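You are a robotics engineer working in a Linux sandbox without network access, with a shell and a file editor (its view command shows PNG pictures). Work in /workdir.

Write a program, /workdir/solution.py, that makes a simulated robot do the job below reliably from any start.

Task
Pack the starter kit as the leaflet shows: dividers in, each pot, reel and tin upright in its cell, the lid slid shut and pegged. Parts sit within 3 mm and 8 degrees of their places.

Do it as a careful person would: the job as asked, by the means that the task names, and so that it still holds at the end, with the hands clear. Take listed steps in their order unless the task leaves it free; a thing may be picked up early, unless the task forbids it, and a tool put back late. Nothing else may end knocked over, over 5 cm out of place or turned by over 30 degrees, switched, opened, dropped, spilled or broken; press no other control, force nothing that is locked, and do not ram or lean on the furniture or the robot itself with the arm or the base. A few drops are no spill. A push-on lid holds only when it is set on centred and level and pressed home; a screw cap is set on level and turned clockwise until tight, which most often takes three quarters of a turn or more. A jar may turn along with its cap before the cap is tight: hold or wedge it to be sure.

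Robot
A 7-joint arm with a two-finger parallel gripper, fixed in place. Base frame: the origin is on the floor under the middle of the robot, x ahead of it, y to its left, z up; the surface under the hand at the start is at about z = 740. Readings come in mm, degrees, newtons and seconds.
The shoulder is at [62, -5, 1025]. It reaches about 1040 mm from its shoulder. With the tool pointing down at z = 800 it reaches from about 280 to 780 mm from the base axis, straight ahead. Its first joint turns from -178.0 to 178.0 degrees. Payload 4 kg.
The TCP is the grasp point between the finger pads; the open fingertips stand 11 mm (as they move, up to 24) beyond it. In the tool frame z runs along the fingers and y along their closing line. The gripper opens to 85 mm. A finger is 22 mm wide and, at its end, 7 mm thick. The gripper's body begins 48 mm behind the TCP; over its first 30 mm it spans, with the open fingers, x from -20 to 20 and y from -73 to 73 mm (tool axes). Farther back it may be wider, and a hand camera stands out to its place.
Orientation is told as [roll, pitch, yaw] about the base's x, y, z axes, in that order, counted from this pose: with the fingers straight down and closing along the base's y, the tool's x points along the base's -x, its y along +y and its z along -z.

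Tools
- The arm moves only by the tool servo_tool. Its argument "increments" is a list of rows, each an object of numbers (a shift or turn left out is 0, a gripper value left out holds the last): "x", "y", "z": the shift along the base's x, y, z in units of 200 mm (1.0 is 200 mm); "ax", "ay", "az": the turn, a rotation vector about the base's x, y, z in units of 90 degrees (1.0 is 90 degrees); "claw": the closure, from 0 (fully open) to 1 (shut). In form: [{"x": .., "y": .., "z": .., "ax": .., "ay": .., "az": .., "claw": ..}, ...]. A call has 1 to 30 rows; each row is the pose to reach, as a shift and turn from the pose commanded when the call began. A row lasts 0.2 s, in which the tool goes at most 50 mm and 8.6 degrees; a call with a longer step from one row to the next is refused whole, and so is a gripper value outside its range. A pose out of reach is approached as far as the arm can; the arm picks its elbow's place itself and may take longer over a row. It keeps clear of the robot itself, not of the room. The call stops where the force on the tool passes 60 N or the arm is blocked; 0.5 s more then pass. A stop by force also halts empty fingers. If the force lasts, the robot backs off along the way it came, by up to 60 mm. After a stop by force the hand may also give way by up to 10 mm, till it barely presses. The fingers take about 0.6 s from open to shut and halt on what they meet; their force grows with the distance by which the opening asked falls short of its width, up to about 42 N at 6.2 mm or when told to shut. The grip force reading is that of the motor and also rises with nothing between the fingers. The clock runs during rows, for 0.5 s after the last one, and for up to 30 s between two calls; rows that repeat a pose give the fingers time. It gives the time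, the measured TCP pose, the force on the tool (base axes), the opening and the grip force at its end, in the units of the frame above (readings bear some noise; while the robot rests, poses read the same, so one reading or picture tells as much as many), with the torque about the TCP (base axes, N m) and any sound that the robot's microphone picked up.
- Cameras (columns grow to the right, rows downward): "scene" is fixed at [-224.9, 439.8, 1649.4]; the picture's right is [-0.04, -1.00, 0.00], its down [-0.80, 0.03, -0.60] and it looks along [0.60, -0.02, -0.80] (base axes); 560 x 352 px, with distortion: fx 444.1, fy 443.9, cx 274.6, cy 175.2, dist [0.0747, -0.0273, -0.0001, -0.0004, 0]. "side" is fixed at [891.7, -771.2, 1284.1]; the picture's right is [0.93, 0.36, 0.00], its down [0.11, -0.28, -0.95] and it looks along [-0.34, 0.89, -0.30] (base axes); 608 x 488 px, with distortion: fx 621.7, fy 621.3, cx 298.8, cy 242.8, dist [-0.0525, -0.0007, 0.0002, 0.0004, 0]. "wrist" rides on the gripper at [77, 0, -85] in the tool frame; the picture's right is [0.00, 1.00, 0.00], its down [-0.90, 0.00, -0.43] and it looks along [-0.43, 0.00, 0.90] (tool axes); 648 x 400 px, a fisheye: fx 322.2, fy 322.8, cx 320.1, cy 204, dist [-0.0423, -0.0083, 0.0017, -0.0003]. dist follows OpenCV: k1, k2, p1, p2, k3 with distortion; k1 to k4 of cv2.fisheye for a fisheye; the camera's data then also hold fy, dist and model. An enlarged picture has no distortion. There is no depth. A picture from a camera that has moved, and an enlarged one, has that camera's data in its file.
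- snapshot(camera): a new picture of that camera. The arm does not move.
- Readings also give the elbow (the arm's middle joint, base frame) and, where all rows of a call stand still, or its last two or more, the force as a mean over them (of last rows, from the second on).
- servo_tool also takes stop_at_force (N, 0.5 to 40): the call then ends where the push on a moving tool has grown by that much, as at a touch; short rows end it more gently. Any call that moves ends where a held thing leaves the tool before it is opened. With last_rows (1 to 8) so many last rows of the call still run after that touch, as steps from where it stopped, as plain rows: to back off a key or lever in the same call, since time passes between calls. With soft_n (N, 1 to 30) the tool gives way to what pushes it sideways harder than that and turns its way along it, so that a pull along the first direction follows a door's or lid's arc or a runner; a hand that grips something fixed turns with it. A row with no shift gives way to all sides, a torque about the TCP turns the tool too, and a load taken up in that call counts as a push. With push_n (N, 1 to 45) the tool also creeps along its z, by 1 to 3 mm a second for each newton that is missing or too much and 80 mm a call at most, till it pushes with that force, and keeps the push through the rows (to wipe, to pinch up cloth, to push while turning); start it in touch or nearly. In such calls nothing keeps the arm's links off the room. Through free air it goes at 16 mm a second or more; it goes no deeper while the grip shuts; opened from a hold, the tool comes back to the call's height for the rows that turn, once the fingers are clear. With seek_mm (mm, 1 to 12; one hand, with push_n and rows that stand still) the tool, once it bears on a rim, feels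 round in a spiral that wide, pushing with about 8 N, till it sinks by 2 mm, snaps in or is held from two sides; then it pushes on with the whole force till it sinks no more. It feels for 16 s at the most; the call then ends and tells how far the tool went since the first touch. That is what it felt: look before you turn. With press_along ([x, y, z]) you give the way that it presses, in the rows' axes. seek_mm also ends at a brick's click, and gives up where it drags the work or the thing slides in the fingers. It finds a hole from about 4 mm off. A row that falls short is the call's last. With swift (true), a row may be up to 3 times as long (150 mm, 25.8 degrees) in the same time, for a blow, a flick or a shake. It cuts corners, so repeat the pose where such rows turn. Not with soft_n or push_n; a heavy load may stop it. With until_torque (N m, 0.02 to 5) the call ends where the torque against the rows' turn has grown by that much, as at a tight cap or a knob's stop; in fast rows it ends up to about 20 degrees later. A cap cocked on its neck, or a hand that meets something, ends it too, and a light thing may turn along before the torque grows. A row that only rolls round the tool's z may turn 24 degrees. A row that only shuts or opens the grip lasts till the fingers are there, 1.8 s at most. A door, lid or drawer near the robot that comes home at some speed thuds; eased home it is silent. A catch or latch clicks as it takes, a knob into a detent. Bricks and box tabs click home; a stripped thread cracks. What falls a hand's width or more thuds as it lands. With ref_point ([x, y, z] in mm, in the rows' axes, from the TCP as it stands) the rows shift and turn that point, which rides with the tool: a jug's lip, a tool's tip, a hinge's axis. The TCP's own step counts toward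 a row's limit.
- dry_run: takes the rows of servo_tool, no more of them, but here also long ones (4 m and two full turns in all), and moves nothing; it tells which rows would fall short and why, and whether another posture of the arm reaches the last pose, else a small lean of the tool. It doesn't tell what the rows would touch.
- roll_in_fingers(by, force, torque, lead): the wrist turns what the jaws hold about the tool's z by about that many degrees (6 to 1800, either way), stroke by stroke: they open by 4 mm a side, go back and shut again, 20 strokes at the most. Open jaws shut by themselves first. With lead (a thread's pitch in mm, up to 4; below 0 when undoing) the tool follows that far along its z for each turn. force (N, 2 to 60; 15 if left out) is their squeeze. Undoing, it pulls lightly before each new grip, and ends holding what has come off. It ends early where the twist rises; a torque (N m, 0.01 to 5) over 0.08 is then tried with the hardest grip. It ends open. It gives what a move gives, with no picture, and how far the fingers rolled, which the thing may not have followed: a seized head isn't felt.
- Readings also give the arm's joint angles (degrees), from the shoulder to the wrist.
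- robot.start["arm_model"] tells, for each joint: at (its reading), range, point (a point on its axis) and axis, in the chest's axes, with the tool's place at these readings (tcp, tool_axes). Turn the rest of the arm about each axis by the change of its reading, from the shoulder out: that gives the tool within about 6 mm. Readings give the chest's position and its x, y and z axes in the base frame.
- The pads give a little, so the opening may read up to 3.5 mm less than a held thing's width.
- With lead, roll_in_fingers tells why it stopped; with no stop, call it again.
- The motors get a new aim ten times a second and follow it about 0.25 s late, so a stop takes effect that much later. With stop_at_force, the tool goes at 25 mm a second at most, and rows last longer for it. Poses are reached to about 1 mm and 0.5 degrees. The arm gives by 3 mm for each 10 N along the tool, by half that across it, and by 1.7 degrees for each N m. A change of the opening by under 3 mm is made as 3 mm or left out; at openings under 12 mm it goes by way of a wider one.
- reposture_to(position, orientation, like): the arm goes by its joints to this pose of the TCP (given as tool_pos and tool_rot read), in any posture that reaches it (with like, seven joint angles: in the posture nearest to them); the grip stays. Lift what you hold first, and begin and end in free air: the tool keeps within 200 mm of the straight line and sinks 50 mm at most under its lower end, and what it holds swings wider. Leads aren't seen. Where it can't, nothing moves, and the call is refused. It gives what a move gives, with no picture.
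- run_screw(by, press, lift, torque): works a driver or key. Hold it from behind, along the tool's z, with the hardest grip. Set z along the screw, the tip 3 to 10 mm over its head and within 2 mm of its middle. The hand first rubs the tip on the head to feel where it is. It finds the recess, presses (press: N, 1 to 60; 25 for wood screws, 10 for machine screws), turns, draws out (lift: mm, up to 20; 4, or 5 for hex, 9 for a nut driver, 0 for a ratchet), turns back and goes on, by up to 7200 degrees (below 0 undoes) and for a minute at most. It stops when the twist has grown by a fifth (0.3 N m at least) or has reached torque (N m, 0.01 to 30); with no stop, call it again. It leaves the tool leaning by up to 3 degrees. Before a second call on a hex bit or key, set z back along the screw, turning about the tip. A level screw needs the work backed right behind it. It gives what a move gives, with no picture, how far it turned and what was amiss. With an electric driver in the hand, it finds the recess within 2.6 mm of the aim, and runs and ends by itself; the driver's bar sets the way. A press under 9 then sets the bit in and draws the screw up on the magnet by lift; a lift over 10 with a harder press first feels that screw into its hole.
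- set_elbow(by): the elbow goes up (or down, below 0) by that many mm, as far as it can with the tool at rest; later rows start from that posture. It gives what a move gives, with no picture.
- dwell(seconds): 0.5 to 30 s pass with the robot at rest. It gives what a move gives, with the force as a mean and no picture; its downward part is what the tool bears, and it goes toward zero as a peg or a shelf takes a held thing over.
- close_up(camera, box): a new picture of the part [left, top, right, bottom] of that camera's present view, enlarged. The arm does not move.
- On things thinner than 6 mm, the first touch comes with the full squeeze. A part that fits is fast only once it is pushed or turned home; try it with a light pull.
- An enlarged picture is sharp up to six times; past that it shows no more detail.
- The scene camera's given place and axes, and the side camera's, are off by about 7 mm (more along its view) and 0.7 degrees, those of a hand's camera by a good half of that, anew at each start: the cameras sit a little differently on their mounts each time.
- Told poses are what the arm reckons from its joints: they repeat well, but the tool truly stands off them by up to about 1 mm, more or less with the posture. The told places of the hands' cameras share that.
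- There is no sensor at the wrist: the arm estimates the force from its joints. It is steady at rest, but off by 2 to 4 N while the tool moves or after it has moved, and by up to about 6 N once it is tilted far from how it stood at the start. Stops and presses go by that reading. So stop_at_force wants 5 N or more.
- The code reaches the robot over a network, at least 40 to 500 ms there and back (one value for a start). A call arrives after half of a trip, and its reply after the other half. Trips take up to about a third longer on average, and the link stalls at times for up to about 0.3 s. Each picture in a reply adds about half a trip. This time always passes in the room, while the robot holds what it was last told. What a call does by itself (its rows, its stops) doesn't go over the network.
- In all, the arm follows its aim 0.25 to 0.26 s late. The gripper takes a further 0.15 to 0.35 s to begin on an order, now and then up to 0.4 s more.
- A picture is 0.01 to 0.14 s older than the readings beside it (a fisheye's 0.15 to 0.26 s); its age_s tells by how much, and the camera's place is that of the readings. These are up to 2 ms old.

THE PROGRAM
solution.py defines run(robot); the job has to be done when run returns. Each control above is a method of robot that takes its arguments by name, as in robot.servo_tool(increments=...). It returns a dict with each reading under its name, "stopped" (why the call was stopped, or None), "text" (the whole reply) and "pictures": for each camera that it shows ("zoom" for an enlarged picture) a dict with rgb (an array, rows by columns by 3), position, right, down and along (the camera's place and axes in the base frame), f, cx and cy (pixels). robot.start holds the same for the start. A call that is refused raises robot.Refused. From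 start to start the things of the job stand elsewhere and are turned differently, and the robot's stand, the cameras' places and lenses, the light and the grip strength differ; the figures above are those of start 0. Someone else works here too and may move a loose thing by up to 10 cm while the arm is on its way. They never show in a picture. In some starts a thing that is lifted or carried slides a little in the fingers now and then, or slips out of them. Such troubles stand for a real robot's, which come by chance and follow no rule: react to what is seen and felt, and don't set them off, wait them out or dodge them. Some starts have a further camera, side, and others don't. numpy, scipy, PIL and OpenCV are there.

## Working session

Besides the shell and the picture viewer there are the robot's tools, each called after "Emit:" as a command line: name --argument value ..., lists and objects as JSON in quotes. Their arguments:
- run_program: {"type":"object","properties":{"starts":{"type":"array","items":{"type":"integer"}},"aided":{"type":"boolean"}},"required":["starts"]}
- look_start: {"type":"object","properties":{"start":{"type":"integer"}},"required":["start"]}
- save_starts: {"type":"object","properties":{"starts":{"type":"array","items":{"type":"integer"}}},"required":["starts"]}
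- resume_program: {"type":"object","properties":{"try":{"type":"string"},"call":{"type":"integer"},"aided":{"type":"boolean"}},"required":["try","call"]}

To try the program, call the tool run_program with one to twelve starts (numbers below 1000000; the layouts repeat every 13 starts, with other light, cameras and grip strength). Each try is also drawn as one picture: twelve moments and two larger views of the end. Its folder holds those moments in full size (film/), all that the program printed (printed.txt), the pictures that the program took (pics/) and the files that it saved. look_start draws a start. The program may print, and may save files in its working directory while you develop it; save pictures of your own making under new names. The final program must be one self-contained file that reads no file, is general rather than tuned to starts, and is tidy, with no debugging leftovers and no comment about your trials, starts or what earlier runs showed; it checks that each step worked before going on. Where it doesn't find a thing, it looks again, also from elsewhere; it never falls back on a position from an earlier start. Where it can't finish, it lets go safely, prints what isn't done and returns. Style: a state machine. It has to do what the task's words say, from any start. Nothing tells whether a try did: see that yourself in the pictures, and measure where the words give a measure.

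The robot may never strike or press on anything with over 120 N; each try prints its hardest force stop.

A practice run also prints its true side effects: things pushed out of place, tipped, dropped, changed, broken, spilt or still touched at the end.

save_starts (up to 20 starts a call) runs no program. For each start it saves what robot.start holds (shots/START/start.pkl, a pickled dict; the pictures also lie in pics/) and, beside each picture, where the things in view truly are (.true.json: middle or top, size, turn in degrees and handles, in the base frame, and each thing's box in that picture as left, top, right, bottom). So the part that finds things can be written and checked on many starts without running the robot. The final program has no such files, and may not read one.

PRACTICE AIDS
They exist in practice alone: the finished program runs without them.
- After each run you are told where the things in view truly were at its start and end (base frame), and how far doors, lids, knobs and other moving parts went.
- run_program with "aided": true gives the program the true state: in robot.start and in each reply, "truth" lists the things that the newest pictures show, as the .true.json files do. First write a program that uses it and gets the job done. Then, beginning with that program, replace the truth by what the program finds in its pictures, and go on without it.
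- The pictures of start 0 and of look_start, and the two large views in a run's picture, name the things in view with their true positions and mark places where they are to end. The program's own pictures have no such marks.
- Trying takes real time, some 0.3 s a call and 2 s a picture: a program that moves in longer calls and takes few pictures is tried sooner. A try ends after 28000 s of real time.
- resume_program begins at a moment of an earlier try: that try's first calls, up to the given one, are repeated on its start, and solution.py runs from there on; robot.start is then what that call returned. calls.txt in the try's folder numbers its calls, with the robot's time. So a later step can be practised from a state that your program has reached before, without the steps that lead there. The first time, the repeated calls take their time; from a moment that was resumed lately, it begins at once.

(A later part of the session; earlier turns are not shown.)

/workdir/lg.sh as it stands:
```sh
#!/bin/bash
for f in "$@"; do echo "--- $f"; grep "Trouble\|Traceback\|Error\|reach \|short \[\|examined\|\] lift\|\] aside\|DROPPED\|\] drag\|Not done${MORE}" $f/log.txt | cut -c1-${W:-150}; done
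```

Emit:
run_program --starts '[315,316,317,318]' --aided true

```text
start 315: the program ran to its end; ended at 1166 s after 451 calls; force stops 0; side effects: none; picture: runs/037_start315/film.png
truly, at the start (base frame, mm): kit box middle [437.0, 300.0, 771.0], turned 135.0 degrees; long divider middle [586.0, 110.0, 759.0], turned -73.0 degrees; short divider middle [482.0, 79.0, 759.0], turned -73.0 degrees; short divider middle [517.0, 89.0, 759.0], turned -73.0 degrees; short divider middle [551.0, 100.0, 759.0], turned -73.0 degrees; red bead pot middle [142.0, 395.0, 760.0], turned -45.0 degrees; yellow bead pot middle [598.0, 385.0, 760.0], turned 55.0 degrees; green bead pot middle [97.0, 622.0, 760.0], turned 61.0 degrees; purple bead pot middle [264.0, 490.0, 760.0], turned -39.0 degrees; pink bead pot middle [223.0, 401.0, 760.0], turned 128.0 degrees; white thread reel middle [290.0, 554.0, 760.0], turned -20.0 degrees; blue thread reel middle [455.0, 520.0, 760.0], turned 49.0 degrees; clasp tin middle [257.0, 325.0, 759.0], turned 48.0 degrees; sliding lid middle [784.0, 154.0, 752.0], turned 125.0 degrees; locking peg middle [646.0, 325.0, 756.0], turned -54.0 degrees
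truly, at the end (base frame, mm): kit box middle [438.0, 303.0, 771.0], turned 135.0 degrees; long divider middle [443.0, 298.0, 762.0], turned -45.0 degrees; short divider middle [404.0, 336.0, 762.0], turned 46.0 degrees; short divider middle [443.0, 298.0, 762.0], turned -134.0 degrees; short divider middle [481.0, 260.0, 762.0], turned -135.0 degrees; red bead pot middle [142.0, 395.0, 760.0], turned -45.0 degrees; yellow bead pot middle [598.0, 385.0, 760.0], turned 55.0 degrees; green bead pot middle [97.0, 622.0, 760.0], turned 61.0 degrees; purple bead pot middle [366.0, 335.0, 767.0], turned -134.0 degrees; pink bead pot middle [223.0, 401.0, 760.0], turned 128.0 degrees; white thread reel middle [290.0, 554.0, 760.0], turned -20.0 degrees; blue thread reel middle [455.0, 520.0, 760.0], turned 49.0 degrees; clasp tin middle [257.0, 325.0, 759.0], turned 48.0 degrees; sliding lid middle [784.0, 154.0, 752.0], turned 125.0 degrees; locking peg middle [646.0, 325.0, 756.0], turned -54.0 degrees; peg block middle [410.0, 184.0, 751.0], turned -45.0 degrees
packed 4 troubles 13
peak MB 511

start 316: the program ran to its end; ended at 995 s after 438 calls; force stops 0; side effects: none; picture: runs/037_start316/film.png
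truly, at the start (base frame, mm): kit box middle [503.0, 519.0, 771.0], turned -51.0 degrees; long divider middle [617.0, 284.0, 759.0], turned -54.0 degrees; short divider middle [530.0, 220.0, 759.0], turned -54.0 degrees; short divider middle [559.0, 242.0, 759.0], turned -54.0 degrees; short divider middle [588.0, 263.0, 759.0], turned -54.0 degrees; red bead pot middle [277.0, 612.0, 760.0], turned 44.0 degrees; yellow bead pot middle [449.0, 400.0, 760.0], turned 140.0 degrees; green bead pot middle [163.0, 616.0, 760.0], turned -176.0 degrees; purple bead pot middle [247.0, 850.0, 760.0], turned -100.0 degrees; pink bead pot middle [312.0, 659.0, 760.0], turned 148.0 degrees; white thread reel middle [246.0, 745.0, 760.0], turned -119.0 degrees; blue thread reel middle [400.0, 714.0, 760.0], turned 97.0 degrees; clasp tin middle [318.0, 395.0, 759.0], turned 166.0 degrees; sliding lid middle [720.0, 351.0, 752.0], turned 138.0 degrees; locking peg middle [269.0, 514.0, 756.0], turned -16.0 degrees; divider rack middle [574.0, 252.0, 746.0], turned -54.0 degrees
truly, at the end (base frame, mm): kit box middle [434.0, 528.0, 771.0], turned -32.0 degrees; long divider middle [429.0, 531.0, 762.0], turned -32.0 degrees; short divider middle [429.0, 531.0, 762.0], turned 58.0 degrees; short divider middle [383.0, 560.0, 762.0], turned -122.0 degrees; short divider middle [475.0, 503.0, 762.0], turned 58.0 degrees; red bead pot middle [375.0, 597.0, 768.0], turned 163.0 degrees; yellow bead pot middle [421.0, 569.0, 768.0], turned 119.0 degrees; green bead pot middle [466.0, 541.0, 768.0], turned 124.0 degrees; purple bead pot middle [512.0, 511.0, 768.0], turned -160.0 degrees; pink bead pot middle [347.0, 552.0, 768.0], turned 132.0 degrees; white thread reel middle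 [392.0, 524.0, 768.0], turned -46.0 degrees; blue thread reel middle [438.0, 495.0, 768.0], turned 56.0 degrees; clasp tin middle [483.0, 468.0, 767.0], turned -15.0 degrees; sliding lid middle [720.0, 351.0, 752.0], turned 138.0 degrees; locking peg middle [269.0, 514.0, 756.0], turned -16.0 degrees; peg block middle [375.0, 361.0, 751.0], turned -45.0 degrees
packed 12 troubles 2
peak MB 481

start 317: the program ran to its end; ended at 977 s after 375 calls; force stops 0; side effects: none; picture: runs/037_start317/film.png
truly, at the start (base frame, mm): kit box middle [463.0, 376.0, 771.0], turned -44.0 degrees; long divider middle [655.0, 149.0, 759.0], turned -27.0 degrees; short divider middle [606.0, 52.0, 759.0], turned -27.0 degrees; short divider middle [623.0, 84.0, 759.0], turned -27.0 degrees; short divider middle [639.0, 116.0, 759.0], turned -27.0 degrees; red bead pot middle [354.0, 317.0, 760.0], turned 62.0 degrees; yellow bead pot middle [93.0, 534.0, 760.0], turned -5.0 degrees; green bead pot middle [162.0, 573.0, 760.0], turned 152.0 degrees; purple bead pot middle [527.0, 487.0, 760.0], turned -47.0 degrees; pink bead pot middle [227.0, 445.0, 760.0], turned 23.0 degrees; white thread reel middle [248.0, 537.0, 760.0], turned 37.0 degrees; blue thread reel middle [397.0, 638.0, 760.0], turned -27.0 degrees; clasp tin middle [490.0, 556.0, 759.0], turned -12.0 degrees; sliding lid middle [799.0, 229.0, 752.0], turned -44.0 degrees; locking peg middle [583.0, 482.0, 756.0], turned -159.0 degrees; peg block middle [445.0, 219.0, 751.0], turned -45.0 degrees
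truly, at the end (base frame, mm): kit box middle [465.0, 379.0, 771.0], turned -45.0 degrees; long divider middle [460.0, 384.0, 762.0], turned -45.0 degrees; short divider middle [498.0, 346.0, 762.0], turned 45.0 degrees; short divider middle [460.0, 384.0, 762.0], turned 46.0 degrees; short divider middle [421.0, 421.0, 762.0], turned 46.0 degrees; red bead pot middle [421.0, 459.0, 768.0], turned -43.0 degrees; yellow bead pot middle [459.0, 421.0, 768.0], turned -104.0 degrees; green bead pot middle [499.0, 385.0, 768.0], turned 177.0 degrees; purple bead pot middle [536.0, 347.0, 768.0], turned -106.0 degrees; pink bead pot middle [383.0, 421.0, 768.0], turned -23.0 degrees; white thread reel middle [422.0, 384.0, 768.0], turned -140.0 degrees; blue thread reel middle [460.0, 346.0, 768.0], turned -30.0 degrees; clasp tin middle [499.0, 308.0, 767.0], turned -141.0 degrees; sliding lid middle [799.0, 229.0, 752.0], turned -44.0 degrees; locking peg middle [583.0, 482.0, 756.0], turned -159.0 degrees; peg block middle [445.0, 219.0, 751.0], turned -45.0 degrees
packed 12 troubles 2
peak MB 528

start 318: the program ran to its end; ended at 1287 s after 557 calls; force stops 0; side effects: none; picture: runs/037_start318/film.png
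truly, at the start (base frame, mm): kit box middle [462.0, 365.0, 771.0], turned 129.0 degrees; long divider middle [653.0, 177.0, 759.0], turned -42.0 degrees; short divider middle [580.0, 97.0, 759.0], turned -42.0 degrees; short divider middle [604.0, 123.0, 759.0], turned -42.0 degrees; short divider middle [628.0, 150.0, 759.0], turned -42.0 degrees; red bead pot middle [283.0, 652.0, 760.0], turned -124.0 degrees; yellow bead pot middle [345.0, 606.0, 760.0], turned 116.0 degrees; green bead pot middle [240.0, 421.0, 760.0], turned 21.0 degrees; purple bead pot middle [247.0, 548.0, 760.0], turned 87.0 degrees; pink bead pot middle [596.0, 389.0, 760.0], turned 63.0 degrees; white thread reel middle [166.0, 659.0, 760.0], turned 31.0 degrees; blue thread reel middle [307.0, 326.0, 760.0], turned 159.0 degrees; clasp tin middle [195.0, 489.0, 759.0], turned 86.0 degrees; sliding lid middle [770.0, 227.0, 752.0], turned -50.0 degrees; locking peg middle [397.0, 528.0, 756.0], turned 80.0 degrees; peg block middle [410.0, 255.0, 751.0], turned -45.0 degrees
truly, at the end (base frame, mm): kit box middle [464.0, 367.0, 771.0], turned 130.0 degrees; long divider middle [468.0, 362.0, 762.0], turned -50.0 degrees; short divider middle [433.0, 403.0, 762.0], turned 41.0 degrees; short divider middle [468.0, 362.0, 762.0], turned 40.0 degrees; short divider middle [503.0, 321.0, 762.0], turned -140.0 degrees; red bead pot middle [500.0, 283.0, 768.0], turned 94.0 degrees; yellow bead pot middle [465.0, 324.0, 768.0], turned 110.0 degrees; green bead pot middle [430.0, 365.0, 768.0], turned 82.0 degrees; purple bead pot middle [395.0, 406.0, 768.0], turned 22.0 degrees; pink bead pot middle [541.0, 320.0, 768.0], turned -177.0 degrees; white thread reel middle [506.0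, 359.0, 768.0], turned -10.0 degrees; blue thread reel middle [471.0, 400.0, 768.0], turned 134.0 degrees; clasp tin middle [436.0, 442.0, 767.0], turned 39.0 degrees; sliding lid middle [770.0, 227.0, 752.0], turned -50.0 degrees; locking peg middle [397.0, 528.0, 756.0], turned 80.0 degrees; peg block middle [410.0, 255.0, 751.0], turned -45.0 degrees
packed 12 troubles 5
peak MB 527
```

```bash
cd /workdir; MORE='\|clear \|victims\|likeness\|Error\|File' W=135 ./lg.sh runs/037_* | grep -v "reach \[" | head -130
```

```text
--- runs/037_start315
victims [['purple pot', 'purple pot', '0', '90'], ['yellow pot', 'flip', '0', '90']]
[118 249s] DROPPED purple pot [367.1 335.1 815.7]
[146 317s] likeness -9.30 -16.96
[146 317s] examined [367.1 335.1 760. ] merit 0.39 at [370.7 331.8 767. ] tilt 90 box | err [ 4.7 -3.2  0. ] true tilt 90
[146 317s] Trouble: the purple pot was not found.
[173 410s] likeness -11.02 -14.46
[173 410s] examined [369.2 335.3 760. ] merit 0.45 at [377.6 337.4 767.4] tilt 102 box | err [11.6  2.4  0.4] true tilt 90
[173 410s] Trouble: the purple pot was not found.
[199 500s] likeness -11.01 -12.88
[199 500s] examined [368.8 335.4 760. ] merit 0.56 at [376.8 336.6 767.1] tilt 98 box | err [10.8  1.6  0.1] true tilt 90
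[199 500s] Trouble: the purple pot was not found.
[226 590s] likeness -11.01 -14.97
[226 590s] examined [368.9 333.9 760. ] merit 0.53 at [377.2 337.1 768.7] tilt 102 box | err [11.2  2.1  1.7] true tilt 90
[226 590s] Trouble: the purple pot was not found.
[254 660s] likeness -14.66 -12.04
[254 660s] examined [369.6 335.  760. ] merit 0.55 at [376.5 337.1 770.1] tilt 101 box | err [10.5  2.1  3.1] true tilt 90
[254 660s] Trouble: the purple pot was not found.
[283 732s] likeness -13.45 -13.96
[283 732s] examined [368.4 335.2 760. ] merit 0.51 at [375.9 336.9 769.5] tilt 82 box | err [9.9 1.9 2.5] true tilt 90
[283 732s] Trouble: the purple pot was not found.
[310 804s] likeness -12.99 -16.40
[310 804s] examined [368.9 333.3 760. ] merit 0.45 at [374.7 334.5 768.2] tilt 90 box | err [ 8.7 -0.5  1.2] true tilt 90
[310 804s] Trouble: the purple pot was not found.
[338 876s] likeness -14.01 -9.03
[338 876s] examined [369.4 335.7 760. ] merit 0.41 at [373.4 337.1 767. ] tilt 90 box | err [7.4 2.1 0. ] true tilt 90
[338 876s] Trouble: the purple pot was not found.
[365 946s] likeness -12.79 -12.57
[365 946s] examined [370.3 336.3 760. ] merit 0.55 at [376.9 337.3 768.3] tilt 101 box | err [10.9  2.3  1.3] true tilt 90
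[365 946s] Trouble: the purple pot was not found.
[392 1016s] likeness -13.65 -13.64
[392 1016s] examined [368.3 333.6 760. ] merit 0.48 at [374.8 337.6 771.1] tilt 80 box | err [8.8 2.6 4.1] true tilt 90
[392 1016s] Trouble: the purple pot was not found.
[419 1086s] likeness -11.95 -12.95
[419 1086s] examined [369.5 335.1 760. ] merit 0.48 at [376.3 336.9 768.4] tilt 98 box | err [10.3  1.9  1.4] true tilt 90
[419 1086s] Trouble: the purple pot was not found.
[446 1155s] likeness -10.64 -13.57
[446 1155s] examined [368.6 335.5 760. ] merit 0.39 at [374.9 339.1 767.6] tilt 99 box | err [8.9 4.1 0.6] true tilt 90
[446 1155s] Trouble: the purple pot was not found.
[447 1166s] Not done: purple pot, green pot, yellow pot, red pot, clasp tin, blue reel, white reel, pink pot, lid, peg.
--- runs/037_start316
victims [['pink pot', 'pink pot', '90', '90']]
[131 279s] drag [-2.6  0.8  0. ] [513.9 510.7 788. ]
[140 298s] Trouble: the green pot was not where it had been seen.
[247 532s] DROPPED pink pot [346.  551.9 816.3]
[251 543s] reach , approached as far as the arm can: row 15 (row 15: joint 5, 7 at its end (1 is at the shoulder); short by 9.0 mm and 
[252 555s] short [10.8  7.7 -4.7] [  0.8   3.2 -10.1] [103.8   5.7  12.   96.   -1.3  55.4  -7.9] (np.float64(503.12768136381777), 57.6
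[277 613s] likeness -18.16 -7.29
[277 613s] examined [346.  551.9 760. ] merit 0.80 at [343.6 552.1 767. ] tilt 90 box | err [-0.4  0.1  0. ] true tilt 90
[277 613s] clear red pot True
[282 639s] aside [181.7 643.6 740. ] [0.0, 0.0, 1.0] lean 0
[286 650s] clear white reel True
[292 662s] aside [464.2 342.8 740. ] [0.0, 0.0, 1.0] lean 0
[296 674s] clear yellow pot True
[303 687s] aside [541.3 366.6 740. ] [0.0, 0.0, 1.0] lean 0
[308 700s] clear short divider True
[308 700s] lift 5.0 lean 0 4 16.0 [17.   0.  33.9] [0.0, 0.0, -1.0]
[313 713s] aside [191.5 539.2 740. ] [0.0, 0.0, 1.0] lean 0
[317 723s] drag [14.9 -9.3  0. ] [343.6 552.1 787. ]
[333 762s] likeness -14.77 -5.69
[333 762s] examined [343.6 552.1 760. ] merit 0.97 at [350.6 547.4 767. ] tilt 90 box | err [-0.4 -0.6  0. ] true tilt 90
[333 762s] lift 21.2 lean 30 38.0 46.0 [-19.9   0.   20. ] [1.0, 0.0, -0.0]
[337 780s] aside [ 98.3 661.6 759. ] [-1.0, 0.0, 0.0] lean 0
[403 909s] lift 2.3 lean 40 38.0 54.0 [17.6  0.  29.9] [-0.8, 0.0, -0.6]
[409 922s] aside [ 79.5 654.7 740. ] [0.0, 0.0, 1.0] lean 50
[424 962s] examined [ 79.5 654.7 760. ] merit 1.28 at [ 78.5 655.4 760. ] tilt 0  | err [-0.5  0.4  0. ] true tilt 0
--- runs/037_start317
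victims [['clasp tin', 'flip', '0', '90'], ['white reel', 'white reel', '0', '90']]
[173 431s] DROPPED flip clasp tin
[173 431s] lift 5.9 lean 35 38.0 54.0 [-14.9   0.    6.5] [0.8, 0.0, 0.6]
[179 448s] aside [323. 601. 759.] [-1.0, 0.0, 0.0] lean 35
[185 467s] lift 2.4 lean 40 38.0 54.0 [17.6  0.  29.9] [-0.8, 0.0, -0.6]
[191 483s] aside [272.  619.8 740. ] [0.0, 0.0, 1.0] lean 50
[206 527s] likeness 2.00 3.86
[206 527s] examined [272.  619.8 760. ] merit 0.97 at [272.1 619.6 760. ] tilt 0  | err [ 0.1 -0.4  1. ] true tilt 180
[226 586s] Trouble: the fingers did not close on the blue reel.
[264 699s] DROPPED white reel [421.8 382.9 816.4]
[291 765s] examined [421.8 382.9 760. ] merit 1.01 at [420.5 382.8 767. ] tilt 90 box | err [-0.5 -0.2  0. ] true tilt 90
[291 765s] clear blue reel True
[296 786s] aside [570.5 217.9 740. ] [0.0, 0.0, 1.0] lean 0
[300 799s] lift 15.0 lean 0 40.0 47.0 [22.6  0.  20. ] [-1.0, 0.0, -0.0]
[305 810s] aside [373.5 550.  759. ] [1.0, 0.0, 0.0] lean 0
[325 856s] lift 2.0 lean 40 38.0 54.0 [17.6  0.  29.9] [-0.8, 0.0, -0.6]
[331 869s] aside [354.7 556.9 740. ] [0.0, 0.0, 1.0] lean 50
[347 912s] examined [354.7 556.9 760. ] merit 1.41 at [354.7 556.9 760. ] tilt 0  | err [-0.3 -0.1  0. ] true tilt 0
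--- runs/037_start318
victims [['green pot', 'blue reel', '0', '90'], ['red pot', 'red pot', '90', '90']]
[99 209s] Trouble: the short divider slipped out of the fingers.
[125 266s] likeness 12.68 2.21
[125 266s] examined [545.2 182.8 760. ] merit 1.48 at [544.1 138.5 751.9] tilt 84  | err [ 0.1  0.5 -0.1] true tilt 84
[125 266s] lift 48.4 lean 12 28.0 42 [ 17.  -21.9  14. ] [0.0, 1.0, -0.0]
[129 281s] Trouble: the fingers did not close on the short divider.
[156 353s] likeness 2.11 10.81
[156 353s] examined [544.1 138.5 760. ] merit 1.57 at [476.8 146.3 742. ] tilt 90  | err [-0.2  1.3  0. ] true tilt 90
[158 361s] lift 46.0 lean 0 28.0 42 [  0.  -21.9  14. ] [0.0, 1.0, -0.0]
[164 372s] aside [209.1 496.3 782. ] [0.0, -1.0, 0.0] lean 0
[171 388s] lift 20.2 lean 70 4 30.0 [35.   0.  33.9] [0.0, 0.0, -1.0]
[177 402s] aside [124.9 551.1 740. ] [0.0, 0.0, 1.0] lean 0
[225 506s] DROPPED green pot [471.  401.2 816.1]
[251 572s] examined [471.  401.2 760. ] merit 0.65 at [478.1 401.7 769.6] tilt 14 box | err [ 5.1 -0.3  1.6] true tilt 180
[251 572s] lift 9.9 lean 14 38.0 54.0 [ 0.   0.  51.9] [0.0, 0.0, -1.0]
[255 594s] aside [318.1 491.2 740. ] [0.0, 0.0, 1.0] lean 0
[271 630s] examined [318.1 491.2 760. ] merit 0.92 at [313.8 492.1 760. ] tilt 0  | err [-0.2  0.1  0. ] true tilt 180
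[281 662s] examined [476.7 406.1 760. ] merit 0.92 at [313.2 492.7 760. ] tilt 180  | err [-0.8  0.7  0. ] true tilt 180
[326 765s] DROPPED red pot [499.6 282.8 816. ]
[354 835s] likeness -5.05 -7.63
[354 835s] examined [499.6 282.8 760. ] merit 0.62 at [503.9 276.7 779.6] tilt 86 box | err [ 4.9 -5.3 12.6] true tilt 90
[354 835s] Trouble: the red pot was not found.
[383 909s] likeness -6.57 -2.64
[383 909s] examined [497.6 284.7 760. ] merit 0.77 at [498.3 281.9 767. ] tilt 90 box | err [-0.7 -0.1  0. ] true tilt 90
[383 909s] clear short divider True
[383 909s] lift 5.2 lean 0 4 16.0 [-17.    0.   33.9] [0.0, 0.0, -1.0]
[387 930s] aside [306.5 469.1 740. ] [0.0, 0.0, 1.0] lean 0
[391 941s] clear yellow pot True
[397 956s] aside [528.9 457.3 740. ] [0.0, 0.0, 1.0] lean 0
[402 970s] drag [-5.6  6.8  0. ] [498.3 281.9 787. ]
```

```bash
cd /workdir && ls && wc -l src/* && cat build.sh && ls runs | tail -12
```

```text
__pycache__
build.sh
dev
lg.sh
mont.py
pics
runs
shots
solution.py
src
src_022
start0
v
    13 src/a_head.py
    93 src/b_geom.py
   175 src/c_arm.py
   329 src/d_view.py
   250 src/e_shapes.py
   102 src/f_scene.py
   274 src/g_find.py
   240 src/g_hunt.py
   223 src/h_hand.py
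   789 src/i_job.py
  2488 total
#!/bin/bash
# usage: build.sh [driver]  (no driver: the final program)
cd /workdir
if [ -z "$1" ]; then cat src/*.py | grep -v '  #D$' > solution.py; else cat src/*.py dev/spy.py dev/helpers.py dev/$1.py > solution.py; fi
python -m py_compile solution.py && wc -l solution.py
034_start309
034_start310
034_start311
034_start312
034_start313
034_start314
035_start313
036_start313
037_start315
037_start316
037_start317
037_start318
```

```bash
cd /workdir && cat src/g_hunt*
```

```text
# ---------------------------------------------------------------- finding a part that has fallen

QUARTER_TURNS = Rotation.create_group("O")
LOOK_ALIKES = {"red": ("red", "pink"), "pink": ("red", "pink"), "brass": ("yellow", "green"), "brown": (*HUES, "white", "brown")}


def turned_about(shape, pose, rotation):
    """The pose, turned about the part's centre by a rotation in the base frame."""
    return Pose(pose(shape.centre), rotation @ pose.R) @ Pose(-shape.centre)


def turned_over(shape, pose):
    return turned_about(shape, pose, turn(180 * pose.R[:, 0]))


def lowest(shape, pose):
    """The height of the part's lowest point."""
    return min(body.placed(pose).lowest() for body in shape.bulk)


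def level_play(shape, pose, shift, twist):
    """The play of a part that stays on its level support; None if it is aslant."""
    upward = np.abs(pose.R[2]) > 0.998
    if upward.any():
        return np.r_[shift * ~upward, twist * upward * (not upward[2] or not isinstance(shape, Round))]


def roughness(views, skin, solids):
    """How much more speckled than the whole picture the views are on these patches of a surface."""
    values = [2.0]
    for view in views:
        points = skin[:, :3]
        points = points[((unit(view.camera.p - points) * unit(skin[:, 3:])).sum(1) > 0.5) & view.sees(points, solids)]
        grey = np.log(view.image.mean(2) + 20)
        detail = cv2.blur(np.abs(cv2.GaussianBlur(grey, (0, 0), 0.8) - cv2.GaussianBlur(grey, (0, 0), 2)), (3, 3))
        values += list(detail[tuple(view.project(points).round().astype(int).T[::-1])] / np.median(detail))
    return float(np.mean(values))


class Hunt:
    """Finds a part that may lie any way: first by its coloured silhouette in several views, then by its edges."""

    def __init__(self, scene, part, views):
        self.scene, self.views, self.home = scene, views, part.home
        self.shape = shape = part.shape
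        self.skin = np.vstack([body.skin() for body in shape.solids or shape.bulk]) - [*shape.centre, 0, 0, 0]
        spread = (self.skin[:, :3] ** 2).max(0)
        self.turns = np.degrees(1 / np.sqrt(spread.sum() - spread))  # about each axis: what moves its ends by 1 mm
        others = [(other.shape.colour, body.placed(other.pose)) for other in scene.parts
                  if other is not part and other.pose is not None for body in other.shape.solids or other.shape.bulk]
        self.solids = scene.walls() + [body for _, body in others]
        alike = [body for colour, body in others if colour in LOOK_ALIKES.get(shape.colour, [shape.colour])]
        if scene.leaflet is not None:
            alike += [body.placed(scene.leaflet) for body in LEAFLET]
        if part is scene.peg and scene.lid.pose is not None:
            alike.append(Column(7.5, 1, scene.lid.pose @ Pose(Lid.RING)))
        self.gains = [self.gain(view, part, alike) for view in views]

    def gain(self, view, part, alike):
        """A picture of how much each pixel speaks for the part being there, or against it."""
        scene, colour = self.scene, self.shape.colour
        box, walls = view.cover([Box.OUTSIDE.placed(scene.box)], 5), view.cover(scene.walls())
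        things = view.cover(scene.things([part]), 5)
        gain, likely = view.mask(colour.replace("white", "grey")), 0.45 * view.mask("other")
        if colour == "white":
            gain = gain * (1 - things * view.mask("dark"))
        if colour == "brown":
            likely, grey = 0.8 * view.mask("dark"), view.image.mean(2)
            floor = view.cover([Box.OUTSIDE.placed(scene.box)]) > walls
            if floor.any():
                gain = gain * (1 - floor * ramp(grey / np.percentile(grey[floor], 75), 0.65, 0.9))
        gain = np.maximum.reduce([gain, likely * (1 - box) * (1 - things), 0.3 * view.cover(self.solids, 1)]) - 0.4
        gain = np.where(view.cover(alike, 2), gain.clip(-0.1, 0), gain)
        gain *= (1 - view.cover(view.fingers, 3)) * scene.table.shows_in(view)
        return cv2.GaussianBlur(np.pad(gain[2:-2, 2:-2], 2), (0, 0), 1.5)

    def lookups(self, points, pictures):
        for view, picture in zip(self.views, pictures):
            index = np.rint(view.project(points)).clip(0, len(picture) - 1).astype(int)
            yield view, picture[index[..., 1], index[..., 0]]

    def seeds(self, middle, span, step):
        """The points round the middle that have the part's colour in the views that see them."""
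        steps = np.arange(-span / 2, span / 2, step)
        points = np.stack(np.meshgrid(middle[0] + steps, middle[1] + steps, TABLE + np.arange(2, 105, step)), -1)
        points = points.reshape(-1, 3)
        points = points[self.scene.table.inside[self.scene.table.cells(points)]]
        gains = np.array([gain for _, gain in self.lookups(points, self.gains)])
        return points[((gains > 0.1).sum(0) >= 2) & (gains.sum(0) > 0.2 * (gains != 0).sum(0))]

    def scores(self, centres, axes):
        """For each guess: the coloured area within its silhouettes less the rest, and their whole area."""
        points = self.skin[:, :3] @ axes.swapaxes(1, 2) + centres[:, None]
        score = area = 0
        for view, gain in self.lookups(points, self.gains):
            towards = (unit(view.camera.p - centres)[:, None] @ axes)[:, 0]
            shown = np.maximum(towards @ self.skin[:, 3:].T, 0) / len(self.views)
            score, area = score + (shown * gain).sum(1), area + shown.sum(1)
        return score - 20 * np.maximum(TABLE - 1 - points[..., 2].min(1), 0), area

    def guesses(self, middle, span, step):
        """Likely poses round the middle. What one round has explained doesn't count in the next."""
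        gains, poses = self.gains, []
        for _ in range(3):
            found = self.climb(self.seeds(middle, span, step))
            bodies = [body.placed(pose) for pose in found[:1] for body in self.shape.solids or self.shape.bulk]
            self.gains = [np.where(view.cover(bodies, 2), gain.clip(max=-0.1), gain)
                          for view, gain in zip(self.views, self.gains)]
            poses += found
        self.gains = gains
        return poses

    def climb(self, seeds, count=4000):
        """Tries many poses at the seeds and improves the best of them. Returns those that differ."""
        if not len(seeds):
            return []
        random = np.random.default_rng(0)
        centres = seeds[random.integers(len(seeds), size=count)]
        axes = (Rotation.from_rotvec(np.outer(random.uniform(0, 2 * np.pi, count), Z))
                * Rotation.from_rotvec(random.normal(size=(count, 3)) * 0.4 * random.random((count, 1)))
                * QUARTER_TURNS[random.integers(len(QUARTER_TURNS), size=count)]).as_matrix()
        scores, _ = self.scores(centres, axes)
        for kept, size in zip(np.geomspace(150, 24, 28).astype(int), np.geomspace(12, 0.6, 28)):
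            best = np.argsort(-scores)[:kept]
            steps = random.normal(size=(kept, 12, 6)) * size * (random.random((kept, 12, 6)) < 0.5)
            steps[:, 0] = 0
            centres = (centres[best, None] + steps[..., :3] @ axes[best].swapaxes(1, 2)).reshape(-1, 3)
            twists = Rotation.from_rotvec(steps[..., 3:].reshape(-1, 3) * self.turns, degrees=True)
            axes = np.repeat(axes[best], 12, 0) @ twists.as_matrix()
            scores, _ = self.scores(centres, axes)
            best = scores.reshape(kept, 12).argmax(1) + 12 * np.arange(kept)
            centres, axes, scores = centres[best], axes[best], scores[best]
        poses = []
        for index in np.argsort(-scores):
            pose = Pose(centres[index], axes[index]) @ Pose(-self.shape.centre)
            if all(self.apart(pose, other) > 3 for other in poses):
                poses.append(pose)
        return poses[:3]

    def apart(self, a, b):
        """How far the part's surface at one pose lies from the part at the other, at most."""
        points = b.inv()(a(self.skin[:, :3] + self.shape.centre))
        return np.abs(np.min([body.distance(points) for body in self.shape.solids or self.shape.bulk], 0)).max()

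    def squared(self, pose):
        """Poses like this one in which the part stands or lies level."""
        shape = self.shape
        if isinstance(shape, Divider):
            downs = [Y * np.copysign(1, -pose.R[2, 1]), Z * np.copysign(1, -pose.R[2, 2])]
            return [turned_about(shape, pose, swing(pose.R @ down, -Z)) for down in downs]
        if isinstance(shape, Lid):
            return [turned_about(shape, pose, swing(pose.R[:, 2], Z))]
        turns = [np.eye(3)] + [turn(yaw * Z) @ turn(90 * Y) for yaw in range(0, 180, 20)]
        poses = [Pose(pose(shape.centre), axes) @ Pose(-shape.centre) for axes in turns]
        return poses + [turned_over(shape, pose) for pose in (poses if isinstance(shape, Peg) else poses[:1])]

    def outlined(self, pose):
        """The clear lid, turned about its knob till its outline lies on the dark lines in the views. Either end."""
        pose, = self.squared(pose)
        turns = Rotation.from_euler("xyz", list(itertools.product(range(-39, 40, 3), range(-39, 40, 3), range(-12, 13, 2))),
                                    degrees=True).as_matrix()
        rim = np.array([(114, 53, 0)] * np.array([(x, y, 0) for x in np.linspace(-1, 1, 13) for y in np.linspace(-1, 1, 7)
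                                                  if max(abs(x), abs(y)) == 1])) + 3 * Z - Lid.centre
        points = pose(rim @ turns.swapaxes(1, 2) + Lid.centre)
        lines = [cv2.GaussianBlur(view.mask("line") * (1 - view.cover(view.fingers, 3)), (0, 0), 3) for view in self.views]
        score = sum(np.sqrt(line.clip(0, 0.3)).sum(1) for _, line in self.lookups(points, lines))
        best = Pose(pose(Lid.centre), pose.R @ turns[score.argmax()]) @ Pose(-Lid.centre)
        return [best @ end for end in ENDS]

    def in_box(self):
        """The ways in which the part may sit in the box."""
        if isinstance(self.shape, Lid):
            return [self.scene.box @ level((x, 0, Box.LEDGE)) for x in range(0, 220, 12)]
        if not isinstance(self.shape, Pot):
            return [self.scene.box @ self.home]
        cells = [self.scene.box @ pot.home for pot in self.scene.pots if not pot.packed]
        return [cell @ level(Pot.centre, yaw) @ Pose(R=turn(tip * Y)) @ Pose(-Pot.centre)
                for cell in cells for yaw, tip in ((0, 0), (0, 90), (90, 90), (0, 180))]

    def fitted(self, pose, play, bonus=0.0):
        """The pose fitted to the edges, after its merit: the share of its edges plus that of its colour."""
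        shape = self.shape.over_wood() if isinstance(self.shape, Divider) else self.shape
        if np.count_nonzero(play) < 5:
            pose = search(shape, pose, self.views, play, self.solids)
        pose, share = fit(shape, pose, self.views, play, 1.5 if np.count_nonzero(play) < 5 else 3, self.solids)
        colour = np.divide(*self.scores(pose(shape.centre)[None], pose.R[None]))[0]
        surface = pose(self.skin[::4, :3] + shape.centre)
        seen = sum(view.sees(surface, self.solids).mean() for view in self.views)
        pose.dbg = share, colour, seen  #D
        return (share * ramp(colour, -0.06, 0.1) + colour + bonus) * min(1, seen), pose

    def resting(self, pose):
        """Fits a level pose; near the table or the floor of the box it is taken to rest there."""
        gap = lowest(self.shape, pose) - self.scene.ground(pose(self.shape.centre))
        play = level_play(self.shape, pose, 6, 6 * self.turns.clip(0, 2))
        if -9 < gap < 9:
            return self.fitted(pose.raised(-gap), play, 0.12)
        return self.fitted(pose, np.r_[6, 6, 6, play[3:]], 0.06)

    def likeness(self, pose):
        """How well the marks that tell the part's sides apart agree with this pose."""
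        shape = self.shape
        if isinstance(shape, Lid):
            return ring_share(pose, self.views)
        if isinstance(shape, Divider):
            heights = np.array([19, 22, 25]) if shape.notches else np.array([3, 6, 9])
            marks = np.array([(x + beside, side, z, 0, side, np.sign(z - 14) / 2) for x in shape.notches or [0]
                              for beside in np.arange(-3, 3.1, 0.5) for z in heights for side in (-2, 2)])
        elif shape.is_tin:
            marks = np.array([[*radius * out + shape.height * Z, *Z] for out in RIM_POINTS for radius in (3, 6, 9, 12)])
        else:
            marks = np.array([[*shape.radius * out + z * Z, *out] for out in RIM_POINTS for z in (33, 35)])
        speckle = roughness(self.views, np.c_[pose(marks[:, :3]), marks[:, 3:] @ pose.R.T], self.solids)
        return speckle if isinstance(shape, Divider) or shape.is_tin else -speckle

    def oriented(self, pose):
        """Of the two poses with this outline, the one that the part is in."""
        shape = self.shape
        standing = abs(pose.R[2, 2]) > 0.8
        if isinstance(shape, Peg) or isinstance(shape, Pot) and standing and not (shape.is_reel or shape.is_tin):
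            return pose
        twin = pose @ (ENDS[1] if isinstance(shape, Lid) else Pose(shape.bulk[0].height * Z, turn(180 * X)))
        if isinstance(shape, Divider) and standing or isinstance(shape, Pot) and shape.is_reel:
            return max(pose, twin, key=lambda pose: pose.R[2, 2])
        print('likeness %.2f %.2f' % (self.likeness(pose), self.likeness(twin)))  #D
        return max(pose, twin, key=self.likeness)

    def find(self, middle, span=400.0, step=4.0):
        """The best fit round the middle, as (merit, pose)."""
        guesses = self.guesses(middle, span, step)
        if isinstance(self.shape, Lid):
            guesses = [pose for guess in guesses[::3] for pose in self.outlined(guess)]
        found = [self.fitted(guess, 4 * np.r_[1, 1, 1, self.turns]) for guess in guesses]
        poses = [pose for _, best in sorted(found, key=lambda entry: -entry[0])[:2] for pose in self.squared(best)]
        found += [self.resting(pose) for pose in poses + self.in_box()]
        merit, pose = max(found, key=lambda entry: entry[0])
        self.dbg = pose.dbg  #D
        return merit, self.oriented(pose)
```

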